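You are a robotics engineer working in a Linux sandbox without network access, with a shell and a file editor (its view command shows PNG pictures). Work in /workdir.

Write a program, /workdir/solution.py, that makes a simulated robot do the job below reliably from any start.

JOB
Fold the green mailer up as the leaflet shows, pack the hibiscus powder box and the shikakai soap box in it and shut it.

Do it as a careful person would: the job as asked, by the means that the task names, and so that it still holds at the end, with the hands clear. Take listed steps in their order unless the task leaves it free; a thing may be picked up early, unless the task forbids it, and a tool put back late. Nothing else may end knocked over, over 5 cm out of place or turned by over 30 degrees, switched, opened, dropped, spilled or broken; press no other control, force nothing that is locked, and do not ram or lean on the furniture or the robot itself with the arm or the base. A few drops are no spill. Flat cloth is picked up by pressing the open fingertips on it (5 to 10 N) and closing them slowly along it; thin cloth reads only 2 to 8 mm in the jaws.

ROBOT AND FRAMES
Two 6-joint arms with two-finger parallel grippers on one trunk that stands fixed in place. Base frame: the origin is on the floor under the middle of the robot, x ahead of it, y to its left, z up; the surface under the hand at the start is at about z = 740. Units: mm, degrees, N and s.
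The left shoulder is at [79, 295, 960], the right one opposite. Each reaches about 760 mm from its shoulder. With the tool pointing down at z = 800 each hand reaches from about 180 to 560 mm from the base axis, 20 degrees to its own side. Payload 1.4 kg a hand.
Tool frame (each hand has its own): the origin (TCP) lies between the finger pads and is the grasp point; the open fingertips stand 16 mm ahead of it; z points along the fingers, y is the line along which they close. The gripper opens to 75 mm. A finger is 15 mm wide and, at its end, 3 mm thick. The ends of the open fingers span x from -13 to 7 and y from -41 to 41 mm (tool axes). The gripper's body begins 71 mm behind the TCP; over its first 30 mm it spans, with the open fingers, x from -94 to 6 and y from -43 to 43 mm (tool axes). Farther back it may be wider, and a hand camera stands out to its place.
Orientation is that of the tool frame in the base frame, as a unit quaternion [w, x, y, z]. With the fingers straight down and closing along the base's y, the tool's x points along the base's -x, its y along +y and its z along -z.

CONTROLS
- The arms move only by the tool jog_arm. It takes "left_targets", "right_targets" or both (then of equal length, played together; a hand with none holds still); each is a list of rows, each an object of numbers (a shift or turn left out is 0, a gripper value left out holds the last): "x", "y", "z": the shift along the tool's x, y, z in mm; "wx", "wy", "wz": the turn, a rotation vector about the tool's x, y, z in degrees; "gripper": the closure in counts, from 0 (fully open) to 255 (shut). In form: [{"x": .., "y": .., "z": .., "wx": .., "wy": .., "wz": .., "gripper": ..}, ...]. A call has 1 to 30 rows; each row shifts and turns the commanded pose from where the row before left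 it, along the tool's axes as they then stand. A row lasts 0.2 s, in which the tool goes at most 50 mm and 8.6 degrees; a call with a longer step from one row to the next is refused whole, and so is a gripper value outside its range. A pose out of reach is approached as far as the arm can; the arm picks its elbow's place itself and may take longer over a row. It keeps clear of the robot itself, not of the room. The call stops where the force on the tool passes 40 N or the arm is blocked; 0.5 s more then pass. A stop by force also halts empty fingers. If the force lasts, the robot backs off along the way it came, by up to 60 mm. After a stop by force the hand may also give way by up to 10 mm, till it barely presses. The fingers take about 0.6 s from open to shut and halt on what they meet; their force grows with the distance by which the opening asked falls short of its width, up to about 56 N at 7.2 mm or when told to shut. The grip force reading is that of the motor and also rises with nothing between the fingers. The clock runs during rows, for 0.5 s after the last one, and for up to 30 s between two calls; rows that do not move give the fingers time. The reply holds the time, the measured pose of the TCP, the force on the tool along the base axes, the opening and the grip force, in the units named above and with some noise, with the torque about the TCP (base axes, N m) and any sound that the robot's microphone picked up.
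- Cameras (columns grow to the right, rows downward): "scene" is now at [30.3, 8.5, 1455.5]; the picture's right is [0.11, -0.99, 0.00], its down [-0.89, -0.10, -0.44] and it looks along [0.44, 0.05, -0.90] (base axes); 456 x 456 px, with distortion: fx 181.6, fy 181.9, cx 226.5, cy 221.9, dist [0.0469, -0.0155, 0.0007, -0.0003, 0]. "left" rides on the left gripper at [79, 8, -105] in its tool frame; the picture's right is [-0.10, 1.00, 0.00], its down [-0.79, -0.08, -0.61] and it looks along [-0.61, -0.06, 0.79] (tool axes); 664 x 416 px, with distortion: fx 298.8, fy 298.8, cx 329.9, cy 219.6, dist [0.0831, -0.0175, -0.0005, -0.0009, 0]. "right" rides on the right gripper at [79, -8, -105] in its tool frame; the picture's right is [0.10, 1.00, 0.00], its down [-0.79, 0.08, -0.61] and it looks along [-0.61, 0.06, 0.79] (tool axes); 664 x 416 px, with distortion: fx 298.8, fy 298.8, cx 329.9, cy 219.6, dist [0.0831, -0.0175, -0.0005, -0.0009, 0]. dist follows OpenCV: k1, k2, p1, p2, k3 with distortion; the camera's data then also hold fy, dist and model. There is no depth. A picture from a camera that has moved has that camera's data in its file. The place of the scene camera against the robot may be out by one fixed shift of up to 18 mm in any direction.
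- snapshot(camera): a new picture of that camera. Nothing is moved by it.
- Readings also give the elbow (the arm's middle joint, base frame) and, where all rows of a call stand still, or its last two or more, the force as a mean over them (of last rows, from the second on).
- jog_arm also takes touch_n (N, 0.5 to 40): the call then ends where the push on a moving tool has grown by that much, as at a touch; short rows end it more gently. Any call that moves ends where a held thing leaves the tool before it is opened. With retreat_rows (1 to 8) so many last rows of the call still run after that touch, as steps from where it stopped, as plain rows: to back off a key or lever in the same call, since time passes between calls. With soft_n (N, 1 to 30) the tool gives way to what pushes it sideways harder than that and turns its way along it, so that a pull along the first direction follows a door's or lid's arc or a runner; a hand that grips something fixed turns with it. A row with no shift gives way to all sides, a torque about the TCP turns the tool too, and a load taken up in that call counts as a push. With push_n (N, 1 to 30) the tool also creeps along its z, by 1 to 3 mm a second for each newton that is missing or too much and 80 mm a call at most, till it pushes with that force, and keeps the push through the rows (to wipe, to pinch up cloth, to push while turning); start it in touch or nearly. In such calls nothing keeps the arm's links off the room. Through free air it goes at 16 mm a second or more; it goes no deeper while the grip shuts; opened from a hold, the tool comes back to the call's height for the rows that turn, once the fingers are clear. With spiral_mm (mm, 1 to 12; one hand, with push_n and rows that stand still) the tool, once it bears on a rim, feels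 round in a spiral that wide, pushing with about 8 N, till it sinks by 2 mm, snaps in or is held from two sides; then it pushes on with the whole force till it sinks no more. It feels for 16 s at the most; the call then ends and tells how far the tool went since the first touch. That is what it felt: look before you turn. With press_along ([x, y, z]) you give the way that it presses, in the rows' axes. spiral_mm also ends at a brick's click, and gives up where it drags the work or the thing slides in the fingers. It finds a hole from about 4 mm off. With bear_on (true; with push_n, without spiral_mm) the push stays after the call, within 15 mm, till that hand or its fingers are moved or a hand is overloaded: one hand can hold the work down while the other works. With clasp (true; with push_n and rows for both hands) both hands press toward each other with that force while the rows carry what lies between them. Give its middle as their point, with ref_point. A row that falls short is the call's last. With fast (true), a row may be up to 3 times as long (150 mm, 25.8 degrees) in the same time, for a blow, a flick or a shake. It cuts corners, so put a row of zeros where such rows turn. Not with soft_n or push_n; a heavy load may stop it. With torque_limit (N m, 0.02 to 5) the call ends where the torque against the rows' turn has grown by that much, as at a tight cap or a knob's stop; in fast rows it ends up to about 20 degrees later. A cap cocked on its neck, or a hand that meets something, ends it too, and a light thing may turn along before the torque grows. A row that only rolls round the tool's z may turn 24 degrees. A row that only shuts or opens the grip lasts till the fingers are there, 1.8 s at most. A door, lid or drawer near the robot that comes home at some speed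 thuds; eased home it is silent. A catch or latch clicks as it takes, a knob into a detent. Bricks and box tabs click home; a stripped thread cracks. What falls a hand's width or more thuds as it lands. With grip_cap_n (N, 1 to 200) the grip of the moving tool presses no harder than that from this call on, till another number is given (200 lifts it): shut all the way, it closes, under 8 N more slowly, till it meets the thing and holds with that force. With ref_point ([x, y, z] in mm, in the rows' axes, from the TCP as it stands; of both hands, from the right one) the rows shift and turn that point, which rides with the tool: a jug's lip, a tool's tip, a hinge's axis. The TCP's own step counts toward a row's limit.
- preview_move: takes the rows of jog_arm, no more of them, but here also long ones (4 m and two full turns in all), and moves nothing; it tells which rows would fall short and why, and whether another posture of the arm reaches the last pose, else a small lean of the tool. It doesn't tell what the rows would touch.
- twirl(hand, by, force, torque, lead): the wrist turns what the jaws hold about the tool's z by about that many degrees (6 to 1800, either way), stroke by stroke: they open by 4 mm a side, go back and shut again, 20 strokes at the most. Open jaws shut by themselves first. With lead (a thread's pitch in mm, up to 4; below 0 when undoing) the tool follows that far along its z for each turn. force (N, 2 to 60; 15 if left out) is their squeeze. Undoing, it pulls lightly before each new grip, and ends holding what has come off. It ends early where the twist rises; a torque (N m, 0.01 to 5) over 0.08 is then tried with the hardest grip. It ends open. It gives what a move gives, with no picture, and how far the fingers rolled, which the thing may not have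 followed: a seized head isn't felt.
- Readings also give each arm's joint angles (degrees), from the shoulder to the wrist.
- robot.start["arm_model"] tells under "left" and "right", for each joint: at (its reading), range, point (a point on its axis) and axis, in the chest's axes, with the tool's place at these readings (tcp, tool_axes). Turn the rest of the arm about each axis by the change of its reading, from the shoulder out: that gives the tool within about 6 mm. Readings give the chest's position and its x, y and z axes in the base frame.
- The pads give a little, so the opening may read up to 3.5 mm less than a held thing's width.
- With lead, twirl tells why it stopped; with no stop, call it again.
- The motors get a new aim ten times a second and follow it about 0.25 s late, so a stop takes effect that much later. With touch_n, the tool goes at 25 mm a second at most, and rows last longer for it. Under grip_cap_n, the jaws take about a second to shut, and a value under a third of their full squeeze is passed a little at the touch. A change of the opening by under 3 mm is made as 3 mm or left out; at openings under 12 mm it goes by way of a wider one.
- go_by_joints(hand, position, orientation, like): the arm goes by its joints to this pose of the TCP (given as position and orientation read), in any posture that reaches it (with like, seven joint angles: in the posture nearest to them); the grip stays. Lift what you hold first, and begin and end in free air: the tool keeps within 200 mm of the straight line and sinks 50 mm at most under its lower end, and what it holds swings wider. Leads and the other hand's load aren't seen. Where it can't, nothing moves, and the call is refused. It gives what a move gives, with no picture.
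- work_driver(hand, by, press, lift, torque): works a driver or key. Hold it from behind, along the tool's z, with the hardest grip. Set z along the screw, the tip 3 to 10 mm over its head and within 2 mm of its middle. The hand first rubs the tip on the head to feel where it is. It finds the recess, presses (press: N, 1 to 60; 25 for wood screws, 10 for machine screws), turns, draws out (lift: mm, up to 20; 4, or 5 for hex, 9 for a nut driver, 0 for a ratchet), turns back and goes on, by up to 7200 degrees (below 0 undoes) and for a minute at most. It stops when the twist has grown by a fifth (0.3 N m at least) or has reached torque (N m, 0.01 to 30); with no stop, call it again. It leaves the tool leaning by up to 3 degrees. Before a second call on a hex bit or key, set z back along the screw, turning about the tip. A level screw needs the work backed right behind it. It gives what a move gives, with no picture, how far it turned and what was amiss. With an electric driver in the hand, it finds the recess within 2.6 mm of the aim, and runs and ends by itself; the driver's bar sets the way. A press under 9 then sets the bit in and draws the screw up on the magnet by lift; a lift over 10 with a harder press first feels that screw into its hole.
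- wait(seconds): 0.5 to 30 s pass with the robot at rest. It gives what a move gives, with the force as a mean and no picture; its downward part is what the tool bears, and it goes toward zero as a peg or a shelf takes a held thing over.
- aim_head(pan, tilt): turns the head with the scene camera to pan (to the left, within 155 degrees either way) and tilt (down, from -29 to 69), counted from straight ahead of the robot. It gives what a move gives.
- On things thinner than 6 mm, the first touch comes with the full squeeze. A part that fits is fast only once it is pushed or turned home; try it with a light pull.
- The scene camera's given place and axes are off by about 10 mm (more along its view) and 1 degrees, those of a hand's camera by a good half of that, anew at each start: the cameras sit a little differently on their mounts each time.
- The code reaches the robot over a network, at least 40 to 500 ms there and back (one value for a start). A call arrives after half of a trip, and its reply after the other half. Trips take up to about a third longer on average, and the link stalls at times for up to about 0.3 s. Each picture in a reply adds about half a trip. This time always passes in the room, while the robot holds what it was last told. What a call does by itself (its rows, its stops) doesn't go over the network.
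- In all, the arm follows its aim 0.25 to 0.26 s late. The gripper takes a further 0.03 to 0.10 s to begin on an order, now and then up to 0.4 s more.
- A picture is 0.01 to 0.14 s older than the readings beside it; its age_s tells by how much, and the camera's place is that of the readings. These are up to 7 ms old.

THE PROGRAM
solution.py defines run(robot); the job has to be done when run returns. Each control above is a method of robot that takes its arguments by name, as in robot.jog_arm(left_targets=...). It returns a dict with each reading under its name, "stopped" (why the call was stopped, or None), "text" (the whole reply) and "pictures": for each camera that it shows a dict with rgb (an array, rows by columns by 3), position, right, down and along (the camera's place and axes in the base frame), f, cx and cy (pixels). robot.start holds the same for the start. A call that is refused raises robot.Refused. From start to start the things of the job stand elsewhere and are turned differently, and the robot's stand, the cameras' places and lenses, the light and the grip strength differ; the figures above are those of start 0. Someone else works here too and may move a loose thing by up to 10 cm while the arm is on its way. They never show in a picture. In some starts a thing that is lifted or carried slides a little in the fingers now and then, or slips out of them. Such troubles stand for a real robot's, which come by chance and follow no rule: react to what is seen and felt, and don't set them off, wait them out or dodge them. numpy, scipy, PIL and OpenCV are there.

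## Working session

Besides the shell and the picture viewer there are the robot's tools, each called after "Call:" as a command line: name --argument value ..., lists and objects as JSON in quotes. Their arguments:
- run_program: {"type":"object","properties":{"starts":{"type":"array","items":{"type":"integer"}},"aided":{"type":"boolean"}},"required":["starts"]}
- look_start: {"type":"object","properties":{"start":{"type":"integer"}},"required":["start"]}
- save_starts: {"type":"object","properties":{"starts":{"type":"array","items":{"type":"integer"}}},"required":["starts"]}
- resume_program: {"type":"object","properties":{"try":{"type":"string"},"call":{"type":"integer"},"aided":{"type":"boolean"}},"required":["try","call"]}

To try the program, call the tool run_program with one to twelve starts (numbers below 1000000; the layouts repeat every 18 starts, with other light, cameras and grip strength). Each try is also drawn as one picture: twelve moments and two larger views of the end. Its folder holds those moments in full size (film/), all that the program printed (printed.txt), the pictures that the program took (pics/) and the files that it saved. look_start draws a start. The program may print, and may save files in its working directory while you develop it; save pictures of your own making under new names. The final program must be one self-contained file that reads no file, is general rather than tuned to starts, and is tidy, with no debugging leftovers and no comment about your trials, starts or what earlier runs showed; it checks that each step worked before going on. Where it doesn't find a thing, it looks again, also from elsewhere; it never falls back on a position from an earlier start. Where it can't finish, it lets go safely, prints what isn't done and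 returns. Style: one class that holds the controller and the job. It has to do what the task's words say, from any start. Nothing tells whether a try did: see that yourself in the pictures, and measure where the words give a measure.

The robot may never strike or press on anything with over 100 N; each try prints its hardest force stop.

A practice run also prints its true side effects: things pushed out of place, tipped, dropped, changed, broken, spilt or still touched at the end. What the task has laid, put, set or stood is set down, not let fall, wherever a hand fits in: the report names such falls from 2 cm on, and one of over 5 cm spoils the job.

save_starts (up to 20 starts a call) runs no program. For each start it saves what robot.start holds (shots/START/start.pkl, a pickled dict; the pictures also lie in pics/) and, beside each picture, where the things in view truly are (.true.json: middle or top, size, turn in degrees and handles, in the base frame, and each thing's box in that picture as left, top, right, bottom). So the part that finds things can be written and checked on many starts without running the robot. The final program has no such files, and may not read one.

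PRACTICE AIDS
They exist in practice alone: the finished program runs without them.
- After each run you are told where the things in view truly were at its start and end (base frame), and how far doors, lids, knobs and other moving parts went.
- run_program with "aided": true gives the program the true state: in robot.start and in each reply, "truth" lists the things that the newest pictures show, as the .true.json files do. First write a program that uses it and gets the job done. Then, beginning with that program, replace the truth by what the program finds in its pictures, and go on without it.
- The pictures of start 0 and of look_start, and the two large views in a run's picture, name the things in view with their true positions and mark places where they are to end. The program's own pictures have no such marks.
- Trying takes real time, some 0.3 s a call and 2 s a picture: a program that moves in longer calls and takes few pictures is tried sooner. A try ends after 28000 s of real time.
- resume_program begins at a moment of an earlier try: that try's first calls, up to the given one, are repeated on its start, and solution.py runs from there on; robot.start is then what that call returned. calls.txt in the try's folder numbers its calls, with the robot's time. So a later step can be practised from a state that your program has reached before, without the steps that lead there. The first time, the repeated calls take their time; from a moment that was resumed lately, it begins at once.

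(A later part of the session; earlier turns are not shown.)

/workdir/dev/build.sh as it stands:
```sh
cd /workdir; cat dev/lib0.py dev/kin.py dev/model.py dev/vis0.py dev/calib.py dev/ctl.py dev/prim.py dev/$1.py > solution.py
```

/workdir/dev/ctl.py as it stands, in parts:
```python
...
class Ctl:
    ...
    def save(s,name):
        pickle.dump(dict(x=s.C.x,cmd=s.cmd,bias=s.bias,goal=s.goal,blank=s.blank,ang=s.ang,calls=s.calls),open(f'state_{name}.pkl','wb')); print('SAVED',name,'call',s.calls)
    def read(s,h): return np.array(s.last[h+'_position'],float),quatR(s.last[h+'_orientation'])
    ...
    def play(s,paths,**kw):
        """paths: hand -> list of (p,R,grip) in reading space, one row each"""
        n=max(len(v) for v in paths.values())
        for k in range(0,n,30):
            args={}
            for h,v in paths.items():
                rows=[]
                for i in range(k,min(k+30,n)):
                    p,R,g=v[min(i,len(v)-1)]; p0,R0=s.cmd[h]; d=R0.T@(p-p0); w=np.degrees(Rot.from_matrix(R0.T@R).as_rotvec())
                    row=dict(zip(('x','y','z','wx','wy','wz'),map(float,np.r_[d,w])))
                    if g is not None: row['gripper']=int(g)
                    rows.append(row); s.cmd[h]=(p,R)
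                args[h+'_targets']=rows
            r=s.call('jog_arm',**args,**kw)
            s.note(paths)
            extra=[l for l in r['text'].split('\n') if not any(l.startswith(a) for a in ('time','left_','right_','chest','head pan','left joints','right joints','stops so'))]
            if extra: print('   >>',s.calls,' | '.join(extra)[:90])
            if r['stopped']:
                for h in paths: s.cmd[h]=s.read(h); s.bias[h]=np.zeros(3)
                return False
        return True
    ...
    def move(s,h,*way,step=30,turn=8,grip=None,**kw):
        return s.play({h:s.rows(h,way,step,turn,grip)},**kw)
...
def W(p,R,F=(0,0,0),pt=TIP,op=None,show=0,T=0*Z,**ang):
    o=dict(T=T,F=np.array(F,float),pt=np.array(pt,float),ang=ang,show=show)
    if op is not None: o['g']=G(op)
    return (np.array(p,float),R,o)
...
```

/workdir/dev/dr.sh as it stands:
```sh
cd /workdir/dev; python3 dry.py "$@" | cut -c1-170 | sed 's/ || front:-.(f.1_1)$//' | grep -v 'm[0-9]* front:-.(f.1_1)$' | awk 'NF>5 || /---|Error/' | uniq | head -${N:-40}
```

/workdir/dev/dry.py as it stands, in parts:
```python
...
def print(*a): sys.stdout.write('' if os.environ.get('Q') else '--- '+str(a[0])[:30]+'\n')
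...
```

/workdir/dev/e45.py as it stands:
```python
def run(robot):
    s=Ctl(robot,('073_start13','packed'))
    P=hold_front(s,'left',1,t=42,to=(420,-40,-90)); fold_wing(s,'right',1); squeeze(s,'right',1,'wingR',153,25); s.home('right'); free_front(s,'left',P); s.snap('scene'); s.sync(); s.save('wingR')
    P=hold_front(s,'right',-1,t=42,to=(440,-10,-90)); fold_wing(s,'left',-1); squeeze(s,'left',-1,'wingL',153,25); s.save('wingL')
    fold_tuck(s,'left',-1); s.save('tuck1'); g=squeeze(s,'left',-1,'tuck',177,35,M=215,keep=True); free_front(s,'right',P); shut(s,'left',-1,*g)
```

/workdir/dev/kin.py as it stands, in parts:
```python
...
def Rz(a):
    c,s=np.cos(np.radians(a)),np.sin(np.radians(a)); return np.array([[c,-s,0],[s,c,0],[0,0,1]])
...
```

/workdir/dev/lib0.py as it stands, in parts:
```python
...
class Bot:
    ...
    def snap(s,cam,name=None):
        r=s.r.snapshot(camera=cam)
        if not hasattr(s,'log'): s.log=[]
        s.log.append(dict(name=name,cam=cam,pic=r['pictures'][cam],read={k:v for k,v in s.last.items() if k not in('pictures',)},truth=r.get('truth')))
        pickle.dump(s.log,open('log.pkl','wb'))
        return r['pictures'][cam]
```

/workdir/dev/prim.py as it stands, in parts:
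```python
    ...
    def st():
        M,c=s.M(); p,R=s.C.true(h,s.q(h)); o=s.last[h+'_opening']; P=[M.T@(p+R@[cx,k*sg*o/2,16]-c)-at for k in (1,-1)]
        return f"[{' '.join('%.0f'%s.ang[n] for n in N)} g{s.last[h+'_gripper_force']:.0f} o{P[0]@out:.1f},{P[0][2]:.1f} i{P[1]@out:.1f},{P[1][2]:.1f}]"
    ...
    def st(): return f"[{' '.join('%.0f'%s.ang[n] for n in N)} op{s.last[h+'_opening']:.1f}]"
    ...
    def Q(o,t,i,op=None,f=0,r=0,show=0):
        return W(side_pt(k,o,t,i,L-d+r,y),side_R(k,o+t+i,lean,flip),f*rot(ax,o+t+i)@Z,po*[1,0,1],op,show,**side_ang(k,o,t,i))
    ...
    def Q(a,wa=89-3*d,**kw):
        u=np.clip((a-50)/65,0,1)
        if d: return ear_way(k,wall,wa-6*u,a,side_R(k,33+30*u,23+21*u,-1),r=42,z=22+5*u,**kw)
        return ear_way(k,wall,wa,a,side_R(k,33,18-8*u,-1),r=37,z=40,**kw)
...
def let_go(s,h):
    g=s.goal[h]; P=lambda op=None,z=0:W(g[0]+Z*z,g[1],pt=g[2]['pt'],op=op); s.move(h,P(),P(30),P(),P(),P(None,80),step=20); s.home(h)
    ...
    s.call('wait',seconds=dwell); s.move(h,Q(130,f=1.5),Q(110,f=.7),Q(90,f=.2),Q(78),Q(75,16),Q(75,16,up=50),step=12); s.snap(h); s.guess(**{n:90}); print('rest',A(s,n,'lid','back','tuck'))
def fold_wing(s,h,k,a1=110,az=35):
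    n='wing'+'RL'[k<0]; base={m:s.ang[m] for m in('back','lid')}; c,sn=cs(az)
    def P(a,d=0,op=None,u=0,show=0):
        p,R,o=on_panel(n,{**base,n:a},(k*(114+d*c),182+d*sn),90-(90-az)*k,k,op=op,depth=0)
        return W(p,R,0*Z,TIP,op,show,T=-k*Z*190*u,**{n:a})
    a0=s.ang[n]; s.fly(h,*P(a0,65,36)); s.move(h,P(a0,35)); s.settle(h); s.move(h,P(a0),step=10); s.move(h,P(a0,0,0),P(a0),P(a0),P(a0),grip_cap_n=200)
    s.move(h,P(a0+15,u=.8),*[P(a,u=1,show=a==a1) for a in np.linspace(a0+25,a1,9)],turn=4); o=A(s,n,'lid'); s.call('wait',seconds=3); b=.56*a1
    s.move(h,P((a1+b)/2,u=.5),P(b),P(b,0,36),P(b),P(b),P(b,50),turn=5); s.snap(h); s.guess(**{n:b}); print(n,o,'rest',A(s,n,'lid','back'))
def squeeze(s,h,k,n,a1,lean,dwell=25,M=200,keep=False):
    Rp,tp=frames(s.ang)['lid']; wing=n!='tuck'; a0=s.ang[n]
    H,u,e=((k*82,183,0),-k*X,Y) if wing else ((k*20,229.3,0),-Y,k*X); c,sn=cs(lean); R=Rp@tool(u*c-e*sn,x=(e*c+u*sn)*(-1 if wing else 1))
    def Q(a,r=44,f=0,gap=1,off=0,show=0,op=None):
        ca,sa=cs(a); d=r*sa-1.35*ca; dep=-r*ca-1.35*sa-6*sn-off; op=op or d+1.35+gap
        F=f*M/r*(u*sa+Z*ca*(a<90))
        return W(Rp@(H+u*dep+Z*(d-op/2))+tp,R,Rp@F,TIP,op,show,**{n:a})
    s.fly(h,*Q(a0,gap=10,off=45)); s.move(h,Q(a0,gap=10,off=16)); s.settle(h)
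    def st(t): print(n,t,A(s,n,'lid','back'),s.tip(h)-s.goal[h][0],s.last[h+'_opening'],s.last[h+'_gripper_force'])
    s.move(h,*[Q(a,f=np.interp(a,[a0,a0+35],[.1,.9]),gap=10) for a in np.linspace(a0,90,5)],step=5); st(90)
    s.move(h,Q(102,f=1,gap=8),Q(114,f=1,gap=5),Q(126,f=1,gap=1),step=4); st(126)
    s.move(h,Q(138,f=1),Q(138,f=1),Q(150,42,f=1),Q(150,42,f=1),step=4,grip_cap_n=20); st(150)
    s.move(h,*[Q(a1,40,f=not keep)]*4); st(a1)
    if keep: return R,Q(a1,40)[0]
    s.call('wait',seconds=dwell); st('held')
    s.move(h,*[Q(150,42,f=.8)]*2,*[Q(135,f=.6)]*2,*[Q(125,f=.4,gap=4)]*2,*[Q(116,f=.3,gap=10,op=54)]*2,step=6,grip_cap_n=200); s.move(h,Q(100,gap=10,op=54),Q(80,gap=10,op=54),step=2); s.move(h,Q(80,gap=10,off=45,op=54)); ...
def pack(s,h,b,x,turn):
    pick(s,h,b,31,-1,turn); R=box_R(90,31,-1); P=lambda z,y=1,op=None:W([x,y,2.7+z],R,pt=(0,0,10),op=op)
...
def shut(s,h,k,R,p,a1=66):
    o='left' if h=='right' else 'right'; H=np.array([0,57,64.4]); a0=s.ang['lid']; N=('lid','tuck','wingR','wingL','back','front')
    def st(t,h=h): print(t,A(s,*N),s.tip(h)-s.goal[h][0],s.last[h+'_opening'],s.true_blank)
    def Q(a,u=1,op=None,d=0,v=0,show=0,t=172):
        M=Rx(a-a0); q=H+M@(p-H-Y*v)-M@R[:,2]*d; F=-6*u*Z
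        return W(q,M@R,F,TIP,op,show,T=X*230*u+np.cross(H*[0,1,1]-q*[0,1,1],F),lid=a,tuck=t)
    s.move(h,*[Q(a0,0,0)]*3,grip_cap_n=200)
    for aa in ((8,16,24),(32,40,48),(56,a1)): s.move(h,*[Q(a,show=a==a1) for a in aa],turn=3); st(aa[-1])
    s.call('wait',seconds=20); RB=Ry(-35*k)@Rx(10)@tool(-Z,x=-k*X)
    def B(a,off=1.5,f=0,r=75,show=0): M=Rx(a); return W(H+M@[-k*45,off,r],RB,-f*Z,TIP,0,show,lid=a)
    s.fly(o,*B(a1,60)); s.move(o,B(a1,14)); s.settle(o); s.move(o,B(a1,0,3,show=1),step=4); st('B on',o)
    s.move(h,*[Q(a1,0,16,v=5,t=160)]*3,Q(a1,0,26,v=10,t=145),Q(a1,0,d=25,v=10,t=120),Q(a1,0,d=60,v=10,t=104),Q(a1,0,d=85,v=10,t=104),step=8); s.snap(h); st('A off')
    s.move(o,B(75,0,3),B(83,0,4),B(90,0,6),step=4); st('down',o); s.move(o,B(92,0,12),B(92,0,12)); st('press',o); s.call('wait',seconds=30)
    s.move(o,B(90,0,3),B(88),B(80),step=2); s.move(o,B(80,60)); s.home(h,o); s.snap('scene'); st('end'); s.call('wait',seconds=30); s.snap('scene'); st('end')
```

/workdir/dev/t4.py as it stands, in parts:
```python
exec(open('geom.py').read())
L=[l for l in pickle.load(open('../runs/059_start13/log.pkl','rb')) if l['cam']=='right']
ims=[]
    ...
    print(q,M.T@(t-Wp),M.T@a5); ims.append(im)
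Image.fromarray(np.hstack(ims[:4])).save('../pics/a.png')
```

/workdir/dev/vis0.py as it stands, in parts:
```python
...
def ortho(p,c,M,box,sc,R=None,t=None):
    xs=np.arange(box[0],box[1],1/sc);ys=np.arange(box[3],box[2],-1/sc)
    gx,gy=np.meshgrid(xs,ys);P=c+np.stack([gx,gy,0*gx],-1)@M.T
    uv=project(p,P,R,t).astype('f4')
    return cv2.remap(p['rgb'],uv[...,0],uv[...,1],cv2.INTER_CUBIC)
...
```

View /workdir/pics/a.png

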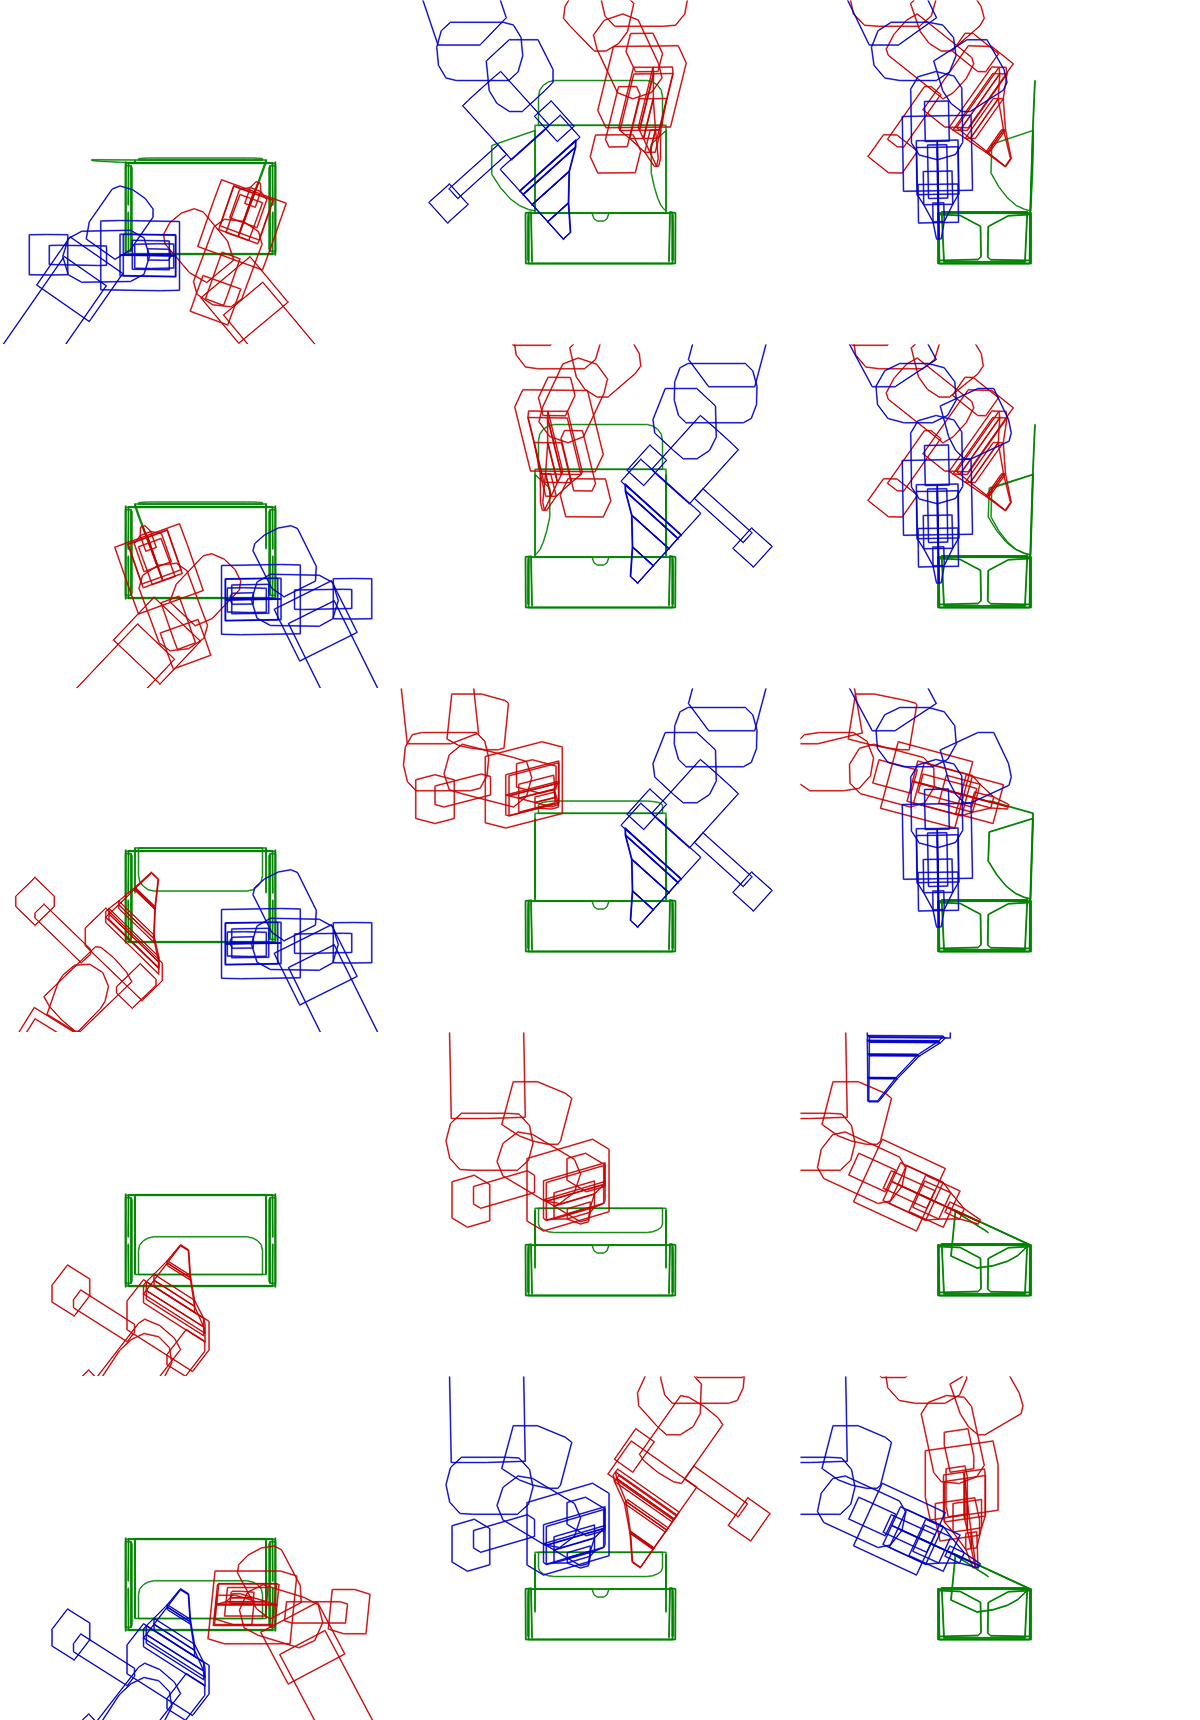

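```bash
cd /workdir/dev; sed -i 's/(440,-10,-90)/(415,5,-90)/; s/177,35/177,40/' e45.py; sed -i 's/def fold_wing(s,h,k,a1=110/def fold_wing(s,h,k,a1=102/' prim.py; N=70 sh dr.sh e45 | grep -v 'tuck:-4'; sh build.sh e45
```

```text
r [111  46 127] m42 wingR:-1(f+1_1)
--- wingR
l [-109   42  127] m49 wingL:-1(f-1_1)
--- wingL
l [-57  35 200] m44  || tuck:6(m5)
l [-57  36 201] m47  || tuck:7(m5)
l [-89  15 225] m44  || tuck:7(m5)
--- tuck1
l [-20  55 257] m9  || tuck:7(m5)
l [-20  54 228] m18  || tuck:7(m5)
l [-20  53 212] m22  || tuck:7(m5)
--- tuck
--- 24
--- 48
--- 66
--- B on
l [-20 -14  86] m7  q[ 45  37 152 -81  93 -73]
l [-36 -31  94] m5 PLATE11  q[ 46  34 158 -83  93 -73]
l [-59 -56 105] m2 PLATE8  q[ 46  29 166 -86  93 -72]
l [-75 -73 113] m-0 PLATE7  q[ 47  25 172 -88  94 -72]
--- A off
--- down
--- press
--- end
```

Call:
resume_program --try "073_start13" --call 438 --aided true

```text
start 13: the program crashed; ended at 1296 s after 102 calls; force stops 0; side effects: hair mailer front is still touched; hair mailer lid is still touched; hair mailer flap is still touched; hair mailer right roll is still touched; picture: runs/074_start13/film.png
truly, at the start (base frame, mm): green mailer middle [409.0, -35.0, 741.0], turned -80.0 degrees; hibiscus powder box middle [502.0, 205.0, 749.0], turned 17.0 degrees; green mailer inside top [413.0, -35.0, 743.0], turned -80.0 degrees; shikakai soap box middle [372.0, 252.0, 749.0], turned -177.0 degrees; green mailer left inner wall middle [376.0, 156.0, 741.0], turned to 0.0 degrees (shut 90.0, open 0.0); green mailer left wall top middle [382.0, 122.0, 741.0], turned to 0.0 degrees (shut 90.0, open 0.0); green mailer left outer wall middle [388.0, 88.0, 741.0], turned to -0.0 degrees (shut 90.0, open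 0.0); green mailer left front ear middle [304.0, 63.0, 741.0], turned to -0.0 degrees (shut 90.0, open 0.0); folded uniform shorts middle [378.0, -617.0, 763.0], turned -90.0 degrees; green mailer left back ear middle [475.0, 93.0, 741.0], turned to 0.0 degrees (shut 90.0, open 0.0); folded uniform shorts middle [366.0, -627.0, 747.0], turned -91.0 degrees; green mailer right inner wall middle [442.0, -227.0, 741.0], turned to 0.0 degrees (shut 90.0, open 0.0); green mailer left lid wing middle [563.0, 98.0, 741.0], turned to 0.0 degrees (shut 90.0, open 0.0); green mailer front wall middle [323.0, -50.0, 741.0], turned to 0.0 degrees (shut 90.0, open 0.0); green mailer right front ear middle [343.0, -163.0, 741.0], turned to -0.0 degrees (shut 90.0, open 0.0); green mailer right wall top middle [436.0, -193.0, 741.0], turned to 0.0 degrees (shut 90.0, open 0.0)
truly, at the end (base frame, mm): green mailer middle [287.0, -383.0, 930.0], turned 178.0 degrees; hibiscus powder box middle [302.0, -394.0, 927.0], turned -96.0 degrees; shikakai soap box middle [331.0, -401.0, 886.0], turned 84.0 degrees; green mailer right front ear middle [263.0, -350.0, 1023.0], turned to 89.5 degrees (shut 90.0, open 0.0); green mailer front wall middle [318.0, -327.0, 952.0], turned to 84.3 degrees (shut 90.0, open 0.0); green mailer right lid wing middle [297.0, -386.0, 1039.0], turned to 92.2 degrees (shut 90.0, open 0.0); green mailer right inner wall middle [262.0, -385.0, 1019.0], turned to 99.6 degrees (shut 90.0, open 0.0); green mailer tuck flap middle [367.0, -352.0, 988.0], turned to 112.4 degrees (shut 90.0, open 0.0); green mailer right wall top middle [284.0, -388.0, 1040.0], turned to 79.6 degrees (shut 90.0, open 0.0); green mailer right outer wall middle [257.0, -385.0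, 1024.0], turned to 89.6 degrees (shut 90.0, open 0.0); green mailer lid middle [360.0, -403.0, 985.0], turned to 56.3 degrees (shut 90.0, open 0.0); green mailer left lid wing middle [394.0, -390.0, 909.0], turned to 92.8 degrees (shut 90.0, open 0.0); green mailer left inner wall middle [365.0, -389.0, 880.0], turned to 97.3 degrees (shut 90.0, open 0.0); green mailer left wall top middle [392.0, -392.0, 895.0], turned to 83.0 degrees (shut 90.0, open 0.0); green mailer left outer wall middle [368.0, -389.0, 874.0], turned to 89.6 degrees (shut 90.0, open 0.0); folded uniform shorts middle [378.0, -617.0, 763.0], turned -90.0 degrees
truly, parts that move: green mailer left inner wall turns from 90 (shut) to 0 (open) degrees: 0 at the start, 0 to 97.3 on the way, 97.3 at the end; green mailer left wall top turns from 90 (shut) to 0 (open) degrees: 0 at the start, 0 to 83 on the way, 83 at the end; green mailer left outer wall turns from 90 (shut) to 0 (open) degrees: -0 at the start, -0 to 89.6 on the way, 89.6 at the end; green mailer left front ear turns from 90 (shut) to 0 (open) degrees: -0 at the start, -0 to 89.5 on the way, 89.5 at the end; green mailer left back ear turns from 90 (shut) to 0 (open) degrees: 0 at the start, 0 to 89.5 on the way, 89.5 at the end; green mailer right inner wall turns from 90 (shut) to 0 (open) degrees: 0 at the start, 0 to 102.4 on the way, 99.6 at the end; green mailer left lid wing turns from 90 (shut) to 0 (open) degrees: 0 at the start, -1.4 to 156.1 on the way, 92.8 at the end; green mailer front wall turns from 90 (shut) to 0 (open) degrees: 0 at the start, 0 to 90.1 on the way, 84.3 at the end
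wingR=57 lid=-1 back=90
wingR 90 wingR=100 lid=-0 back=90 [-8.4 -2.8  5.1] 54.2 0.4
wingR 126 wingR=130 lid=-1 back=90 [-6.2 -1.4  4.6] 39.3 0.1
wingR 150 wingR=151 lid=-1 back=90 [-3.  -2.1  6.2] 23.9 0.1
wingR 153 wingR=155 lid=-1 back=90 [-4.1 -0.8  6.1] 21.0 0.8
wingR held wingR=155 lid=-1 back=90 [-4.7 -0.7  6.1] 21.0 0.6
wingR rest wingR=93 lid=-2 back=90 [-0.4  2.5  4.5] 54.4 0.0
SAVED wingR call 480
wingL wingL=101 lid=1 rest wingL=57 lid=1 back=89
wingL 90 wingL=100 lid=0 back=89 [ 6.4 -3.1  1.2] 54.2 0.1
wingL 126 wingL=131 lid=-0 back=89 [ 5.  -2.3  1.5] 39.3 0.3
wingL 150 wingL=152 lid=-0 back=90 [ 1.4 -2.5  2.1] 23.1 0.5
wingL 153 wingL=156 lid=-0 back=90 [ 2.4 -3.1  2.2] 20.4 0.6
wingL held wingL=156 lid=-0 back=90 [ 2.6 -2.6  2.1] 20.4 0.2
wingL rest wingL=94 lid=-2 back=90 [-1.9  0.6 -0.5] 54.4 0.1
SAVED wingL call 517
tuck1 tuck=78 lid=-1 rest tuck=44 lid=-1 back=89
SAVED tuck1 call 528
tuck 90 tuck=74 lid=10 back=91 [ -4.8 -10.7  -1.9] 54.2 0.4
tuck 126 tuck=115 lid=3 back=91 [ -4.2 -12.    3.5] 39.5 2.1
tuck 150 tuck=142 lid=2 back=91 [-3.3 -8.5  7.9] 22.5 1.5
tuck 177 tuck=172 lid=-1 back=90 [-2.2 -3.2 12.4] 6.1 14.0
   >> 538 stopped in row 1 (left hand): the held thing left the tool; the commanded pose is now the 
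Traceback (most recent call last):
  File "solution.py", line 743, in run
    fold_tuck(s,'left',-1); s.save('tuck1'); g=squeeze(s,'left',-1,'tuck',177,40,M=215,keep=True); free_front(s,'right',P); shut(s,'left',-1,*g)
                                                                                                                            ~~~~^^^^^^^^^^^^^^^^
  File "solution.py", line 732, in shut
    for aa in ((8,16,24),(32,40,48),(56,a1)): s.move(h,*[Q(a,show=a==a1) for a in aa],turn=3); st(aa[-1])
                                              ~~~~~~^^^^^^^^^^^^^^^^^^^^^^^^^^^^^^^^^^^^^^^^^
  File "solution.py", line 319, in move
    return s.play({h:s.rows(h,way,step,turn,grip)},**kw)
                     ~~~~~~^^^^^^^^^^^^^^^^^^^^^^
  File "solution.py", line 312, in rows
    if m<s.LIMIT: raise RuntimeError(f'margin {h} {w[0]} {m} {q}')
                  ^^^^^^^^^^^^^^^^^^^^^^^^^^^^^^^^^^^^^^^^^^^^^^^^
RuntimeError: margin left [-20.  113.8 111.4] -70.4569198327365 [ 17.4  86.2  13.6  87.   40.2 -71.8]
```

```bash
cd /workdir/dev; python3 - <<'E'
s=open('prim.py').read()
s=s.replace("""    s.move(h,*[Q(a1,40,f=not keep)]*4); st(a1)
    if keep: return R,Q(a1,40)[0]
""","""    if keep:
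        p=Q(a1,40)[0]; s.move(h,*[W(p,R,op=0)]*8,grip_cap_n=200); st(a1); return R,p
    s.move(h,*[Q(a1,40,f=1)]*4); st(a1)
""")
s=s.replace("    s.move(h,*[Q(a0,0,0)]*3,grip_cap_n=200)\n","")
s=s.replace("Q(a1,0,d=60,v=10,t=104),Q(a1,0,d=85,v=10,t=104),step=8)","Q(a1,0,d=50,v=10,t=104),Q(a1,0,d=55,v=-30,t=104),step=8)")
open('prim.py','w').write(s)
s=open('ctl.py').read()
s=s.replace("""                for h in paths: s.cmd[h]=s.read(h); s.bias[h]=np.zeros(3)
""","""                print(r['stopped']); raise RuntimeError('stop')
""")
open('ctl.py','w').write(s)
E
cat > e46.py <<'E'
def run(robot):
    s=Ctl(robot,('074_start13','tuck1'))
    g=squeeze(s,'left',-1,'tuck',177,40,M=215,keep=True); let_go(s,'right'); shut(s,'left',-1,*g)
E
N=70 sh dr.sh e46 | grep -v 'tuck:-4'; sh build.sh e46
```

```text
l [-20  55 256] m8  || outerR:4(body) topR:4(body) innerR:6(body) wingR:5(m5) table:-16(f-1_0)
l [-20  54 227] m16  || outerR:4(body) topR:4(body) innerR:6(body) wingR:5(m5) table:-16(f-1_0)
l [-20  54 211] m20  || outerR:4(body) topR:4(body) innerR:6(body) wingR:5(m5) table:-16(f-1_0)
l [-20  51 204] m23  || outerR:4(body) topR:4(body) innerR:6(body) wingR:5(m5) table:-16(f-1_0)
l [-20  48 197] m26  || outerR:4(body) topR:4(body) innerR:6(body) wingR:5(m5) table:-16(f-1_0)
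l [-20  46 189] m29  || outerR:4(body) topR:4(body) innerR:6(body) wingR:5(m5) table:-16(f-1_0)
l [-20  45 180] m31  || outerR:4(body) topR:4(body) innerR:6(body) wingR:5(m5) table:-16(f-1_0)
--- tuck
l [-20  44 171] m33  || outerR:4(body) topR:4(body) innerR:6(body) wingR:5(m5) table:-16(f-1_0)
l [-20  44 162] m36  || outerR:4(body) topR:4(body) innerR:6(body) wingR:5(m5) table:-16(f-1_0)
l [-20  44 154] m37  || outerR:4(body) topR:4(body) innerR:6(body) wingR:5(m5) table:-16(f-1_0)
--- tuck
l [-20  46 147] m37  || outerR:4(body) topR:4(body) innerR:6(body) wingR:5(m5) table:-16(f-1_0)
l [-20  50 143] m36  || outerR:4(body) topR:4(body) innerR:6(body) wingR:5(m5) table:-16(f-1_0)
--- tuck
l [-20  60 138] m33 tuck:-6(f-1_1) || outerR:4(body) topR:4(body) innerR:6(body) wingR:5(m5) table:-16(f-1_0)
--- tuck
r [ 42 -57  35] m50  || tuck:-6(f-1_1)
r [ 42 -57 115] m53  || tuck:-6(f-1_1)
--- 24
--- 48
--- 66
--- B on
l [-36 -31  94] m6 PLATE12  q[ 46  33 158 -82  92 -73]
l [-52 -49 102] m4 PLATE10  q[ 46  30 164 -84  93 -73]
--- A off
--- down
--- press
--- end
```

Call:
resume_program --try "074_start13" --call 528 --aided true

```text
start 13: the program ran to its end; ended at 1422 s after 31 calls; force stops 0; side effects: none; picture: runs/075_start13/film.png
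truly, at the start (base frame, mm): green mailer middle [409.0, -35.0, 741.0], turned -80.0 degrees; hibiscus powder box middle [502.0, 205.0, 749.0], turned 17.0 degrees; green mailer inside top [413.0, -35.0, 743.0], turned -80.0 degrees; shikakai soap box middle [372.0, 252.0, 749.0], turned -177.0 degrees; green mailer left inner wall middle [376.0, 156.0, 741.0], turned to 0.0 degrees (shut 90.0, open 0.0); green mailer left wall top middle [382.0, 122.0, 741.0], turned to 0.0 degrees (shut 90.0, open 0.0); green mailer left outer wall middle [388.0, 88.0, 741.0], turned to -0.0 degrees (shut 90.0, open 0.0); green mailer left front ear middle [304.0, 63.0, 741.0], turned to -0.0 degrees (shut 90.0, open 0.0); folded uniform shorts middle [378.0, -617.0, 763.0], turned -90.0 degrees; green mailer left back ear middle [475.0, 93.0, 741.0], turned to 0.0 degrees (shut 90.0, open 0.0); folded uniform shorts middle [366.0, -627.0, 747.0], turned -91.0 degrees; green mailer right inner wall middle [442.0, -227.0, 741.0], turned to 0.0 degrees (shut 90.0, open 0.0); green mailer left lid wing middle [563.0, 98.0, 741.0], turned to 0.0 degrees (shut 90.0, open 0.0); green mailer front wall middle [323.0, -50.0, 741.0], turned to 0.0 degrees (shut 90.0, open 0.0); green mailer right front ear middle [343.0, -163.0, 741.0], turned to -0.0 degrees (shut 90.0, open 0.0); green mailer right wall top middle [436.0, -193.0, 741.0], turned to 0.0 degrees (shut 90.0, open 0.0)
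truly, at the end (base frame, mm): green mailer middle [431.0, -2.0, 741.0], turned -94.0 degrees; hibiscus powder box middle [431.0, -33.0, 752.0], turned -5.0 degrees; shikakai soap box middle [433.0, 29.0, 752.0], turned 175.0 degrees; green mailer right wall top middle [424.0, -91.0, 805.0], turned to 76.8 degrees (shut 90.0, open 0.0); green mailer left wall top middle [438.0, 88.0, 805.0], turned to 82.7 degrees (shut 90.0, open 0.0); green mailer right outer wall middle [424.0, -95.0, 773.0], turned to 89.7 degrees (shut 90.0, open 0.0); green mailer left front ear middle [406.0, 91.0, 772.0], turned to 89.5 degrees (shut 90.0, open 0.0); green mailer right inner wall middle [424.0, -88.0, 775.0], turned to 102.4 degrees (shut 90.0, open 0.0); green mailer right lid wing middle [426.0, -82.0, 779.0], turned to 92.4 degrees (shut 90.0, open 0.0); green mailer left outer wall middle [438.0, 92.0, 773.0], turned to 89.6 degrees (shut 90.0, open 0.0); green mailer left inner wall middle [437.0, 85.0, 774.0], turned to 96.6 degrees (shut 90.0, open 0.0); green mailer left lid wing middle [438.0, 79.0, 779.0], turned to 93.4 degrees (shut 90.0, open 0.0); folded uniform shorts middle [378.0, -617.0, 763.0], turned -90.0 degrees; folded uniform shorts middle [366.0, -627.0, 747.0], turned -91.0 degrees; green mailer lid middle [431.0, -2.0, 802.0], turned to 91.1 degrees (shut 90.0, open 0.0); green mailer front wall middle [374.0, 3.0, 773.0], turned to 89.4 degrees (shut 90.0, open 0.0)
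truly, parts that move: green mailer left inner wall turns from 90 (shut) to 0 (open) degrees: 0 at the start, 0 to 96.7 on the way, 96.6 at the end; green mailer left wall top turns from 90 (shut) to 0 (open) degrees: 0 at the start, 0 to 82.7 on the way, 82.7 at the end; green mailer left outer wall turns from 90 (shut) to 0 (open) degrees: -0 at the start, -0 to 89.6 on the way, 89.6 at the end; green mailer left front ear turns from 90 (shut) to 0 (open) degrees: -0 at the start, -0 to 89.5 on the way, 89.5 at the end; green mailer left back ear turns from 90 (shut) to 0 (open) degrees: 0 at the start, 0 to 0 on the way, 0 at the end; green mailer right inner wall turns from 90 (shut) to 0 (open) degrees: 0 at the start, 0 to 102.4 on the way, 102.4 at the end; green mailer left lid wing turns from 90 (shut) to 0 (open) degrees: 0 at the start, -1.4 to 156.1 on the way, 93.4 at the end; green mailer front wall turns from 90 (shut) to 0 (open) degrees: 0 at the start, 0 to 90.1 on the way, 89.4 at the end
tuck 90 tuck=74 lid=9 back=91 [ -2.8 -11.7  -1. ] 54.0 0.2
tuck 126 tuck=111 lid=8 back=91 [ -3.2 -12.4   6.4] 39.3 0.3
tuck 150 tuck=136 lid=3 back=90 [-1.1 -9.4 11.3] 24.8 0.9
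tuck 177 tuck=172 lid=-0 back=90 [ 0.4 -4.7 15.3] 4.8 54.0
24 lid=23 tuck=172 wingR=92 wingL=94 back=90 front=89 [-1.1 -8.  13.1] 4.8 (415.0, 2.0, 742.0, -91.0, 0)
48 lid=48 tuck=172 wingR=92 wingL=94 back=90 front=90 [ 1.1 -4.3  5.6] 4.6 (427.0, -3.0, 741.0, -91.0, 0)
66 lid=67 tuck=172 wingR=92 wingL=94 back=91 front=90 [ 0.6 -5.8 -1. ] 4.6 (429.0, -3.0, 741.0, -91.0, 0)
B on lid=68 tuck=172 wingR=92 wingL=94 back=91 front=90 [-0.2  7.7  3.5] 0.0 (429.0, -3.0, 741.0, -91.0, 0)
A off lid=71 tuck=104 wingR=92 wingL=93 back=91 front=90 [-0.5 -3.6  2.2] 26.0 (431.0, -2.0, 741.0, -94.0, 0)
down lid=92 tuck=97 wingR=92 wingL=93 back=91 front=89 [ 3.8  1.7 -0.2] 0.0 (431.0, -2.0, 741.0, -94.0, 0)
press lid=92 tuck=97 wingR=92 wingL=93 back=91 front=89 [4.9 1.1 0.8] 0.0 (431.0, -2.0, 741.0, -94.0, 0)
end lid=91 tuck=98 wingR=92 wingL=93 back=91 front=89 [-275.8  -82.9  102.8] 26.0 (431.0, -2.0, 741.0, -94.0, 0)
end lid=91 tuck=98 wingR=92 wingL=93 back=91 front=89 [-276.2  -82.4  103. ] 26.0 (431.0, -2.0, 741.0, -94.0, 0)
```

```bash
cd /workdir/runs/075_start13; python3 - <<'E'
from PIL import Image
im=Image.open('film.png'); w,h=im.size; im.crop((0,600,w,h)).save('/workdir/pics/a.png')
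E
cut -c1-140 trace.txt | tail -9
```

```text
546 l g-20,-9,97 e0,-7,-2 F-0,-1,5 op4.6/54 r* g45,-6,108 e0,-1,-3 F3,-3,-0 op0.0/39 mv4,15,0,-0,0 
547 l g-20,-9,97 e0,-7,-3 F1,-0,4 op4.8/54 r* g45,-12,95 e-0,8,4 F-0,2,3 op0.0/38 mv4,15,0,-0,0 
548 l* g-55,-35,143 e-1,-4,2 F0,1,-2 op26.0/0 r g45,-12,95 e3,3,-0 F-0,0,2 op0.0/39 mv3,17,0,-3,0 lid=71 tuck=104
550 l g-55,-35,143 e-1,-4,2 F0,0,-1 op26.0/0 r* g45,-18,64 e4,2,-0 F1,-0,9 op0.0/39 mv3,17,0,-3,0 lid=92 tuck=97
551 l g-55,-35,143 e-1,-3,2 F1,-0,-1 op26.0/0 r* g45,-18,62 e5,1,1 F1,-2,17 op0.0/39 mv3,17,0,-3,0 
553 l g-55,-35,143 e-0,-2,3 F-0,-0,-0 op26.0/0 r* g45,-17,79 e3,1,-14 F1,-2,6 op0.0/39 mv3,17,0,-3,0 
554 l g-55,-35,143 e-0,-2,3 F0,-0,-0 op26.0/0 r* g45,-17,79 e3,-0,-6 F-1,-0,-2 op0.0/38 mv3,17,0,-3,0 
555 l g-55,-35,143 e-0,-2,3 F0,0,0 op26.0/0 r* g45,-6,137 e2,-0,-5 F-0,1,-2 op0.0/39 mv3,17,0,-3,0 
556  mv3,17,0,-3,0 
```

View /workdir/pics/a.png

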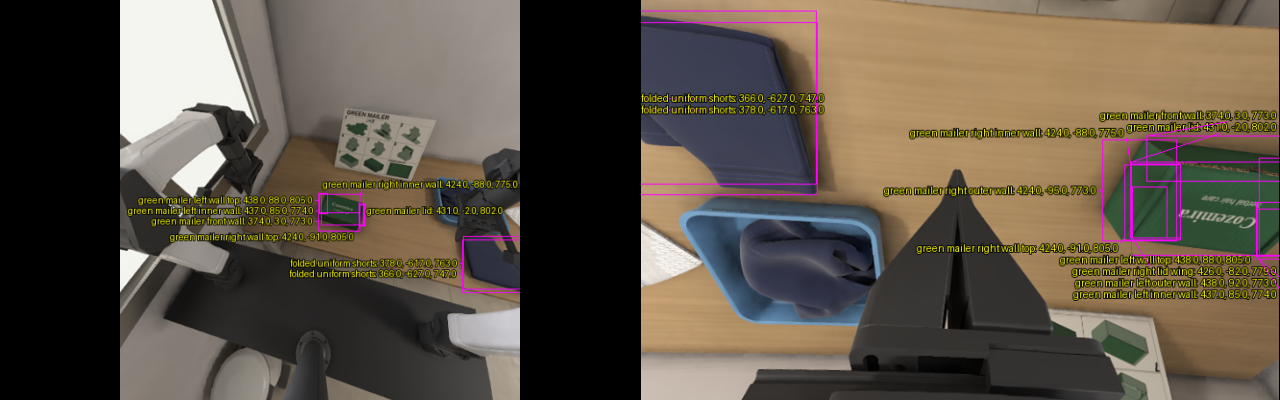

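```bash
cd /workdir/dev; cat > v1.py <<'E'
exec(open('lib0.py').read()); exec(open('kin.py').read()); exec(open('model.py').read()); exec(open('vis0.py').read())
ims=[]
for k in range(18):
    S=pickle.load(open(f'../shots/{k}/start.pkl','rb')); p=S['pictures']['scene']
    im=ortho(p,np.array([0,0,740.]),Rz(-90),(-600,700,0,1000),.25).copy()
    for x in range(0,1000,200): cv2.line(im,(0,int((1000-x)*.25)),(5,int((1000-x)*.25)),(255,255,0))
    for y in (-300,0,300): cv2.drawMarker(im,(int((600-y)*.25),int(600*.25)),(255,255,0),cv2.MARKER_CROSS,7)
    cv2.putText(im,str(k),(3,15),0,.5,(255,0,0)); ims.append(im)
Image.fromarray(np.vstack([np.hstack(ims[i:i+5]+[0*ims[0]]*(5-len(ims[i:i+5]))) for i in range(0,18,5)])).save('../pics/a.png')
E
python3 v1.py
```

```text
(no output)
```

View /workdir/pics/a.png

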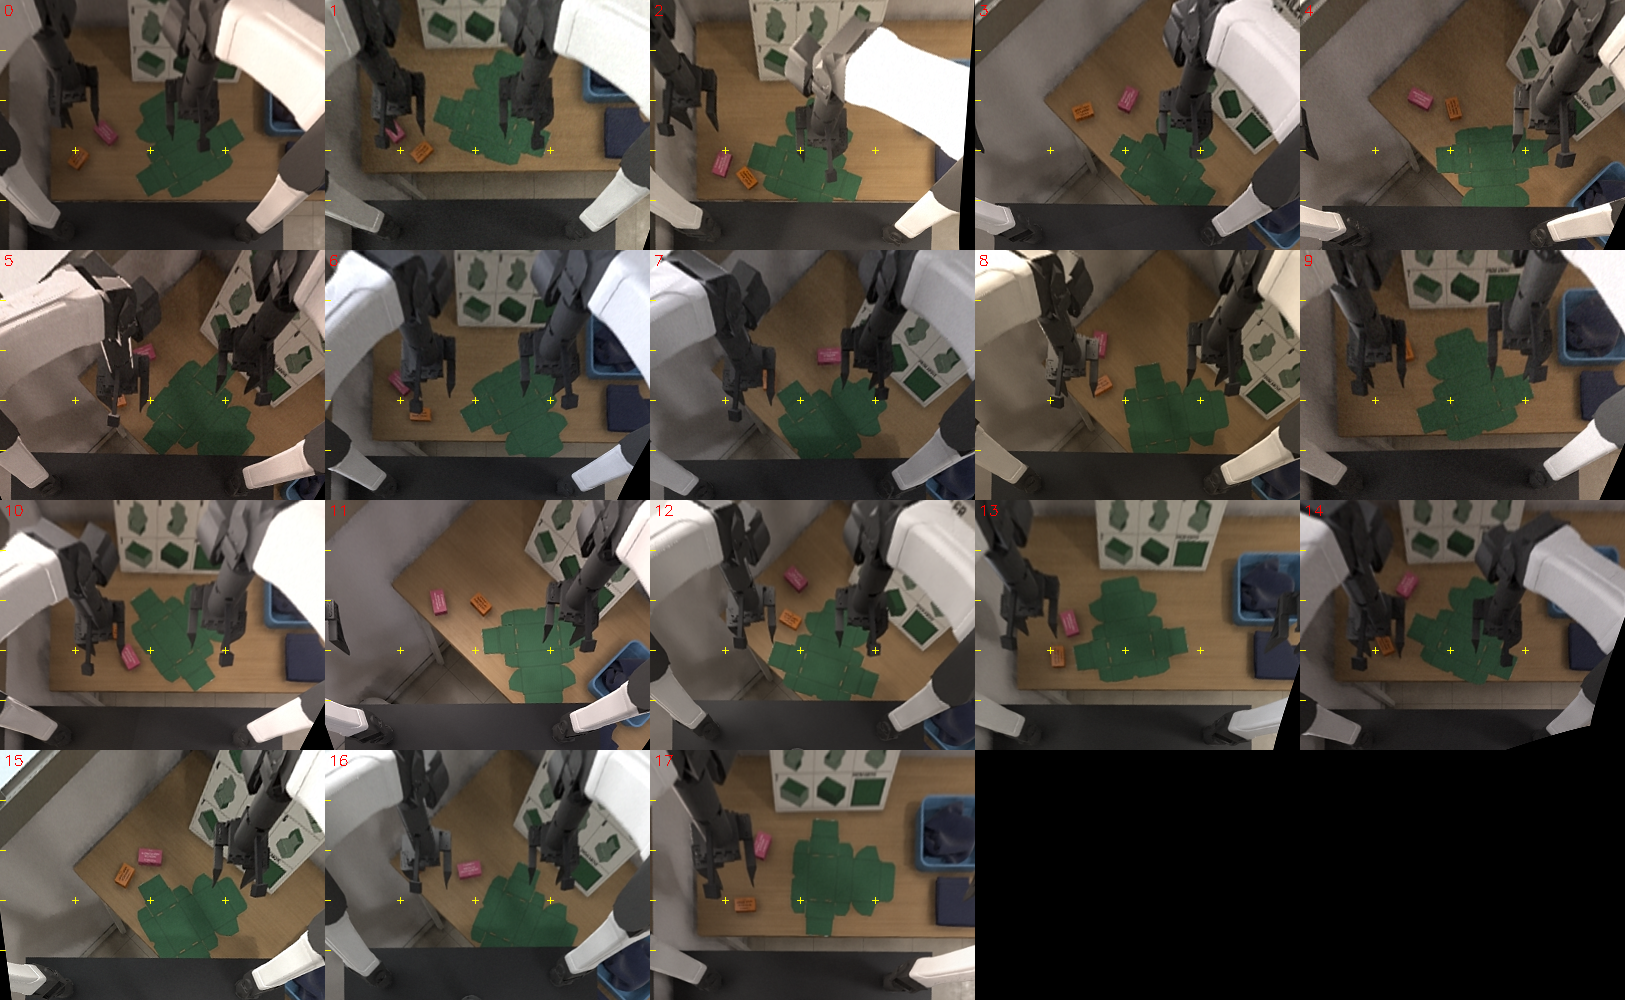

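```bash
cd /workdir/dev; cat > v2.py <<'E'
exec(open('lib0.py').read())
import glob
for r in ('055','056','057','065','069','071','073','074','075'):
    L=pickle.load(open(glob.glob(f'../runs/{r}_*')[0]+'/log.pkl','rb')); print(r,''.join(l['cam'][0] for l in L))
a=np.array(Image.open('../runs/070_start13/pics/399_left.png').rotate(180))[170:416,130:560]
L=pickle.load(open('../runs/004_start13/log.pkl','rb')); b=[l for l in L if l['cam']!='scene'][3]['pic']['rgb'][::-1,::-1][170:416,130:560]
def g(im):
    im=im.astype('f4'); v=(im[...,1]-np.maximum(im[...,0],im[...,2]))/(im.sum(-1)+20); return np.repeat(np.clip(v*600+110,0,255).astype('u1')[...,None],3,2)
Image.fromarray(cv2.resize(np.vstack([np.hstack([np.clip(x*1.6,0,255).astype('u1'),g(x)]) for x in (a,b)]),None,fx=2,fy=2,interpolation=cv2.INTER_CUBIC)).save('../pics/a.png')
E
python3 v2.py
```

```text
055 ssssss
056 ss
057 ss
065 srrssllss
069 srllssl
071 lslrrs
073 llssrrsslllls
074 srrsslll
075 lss
```

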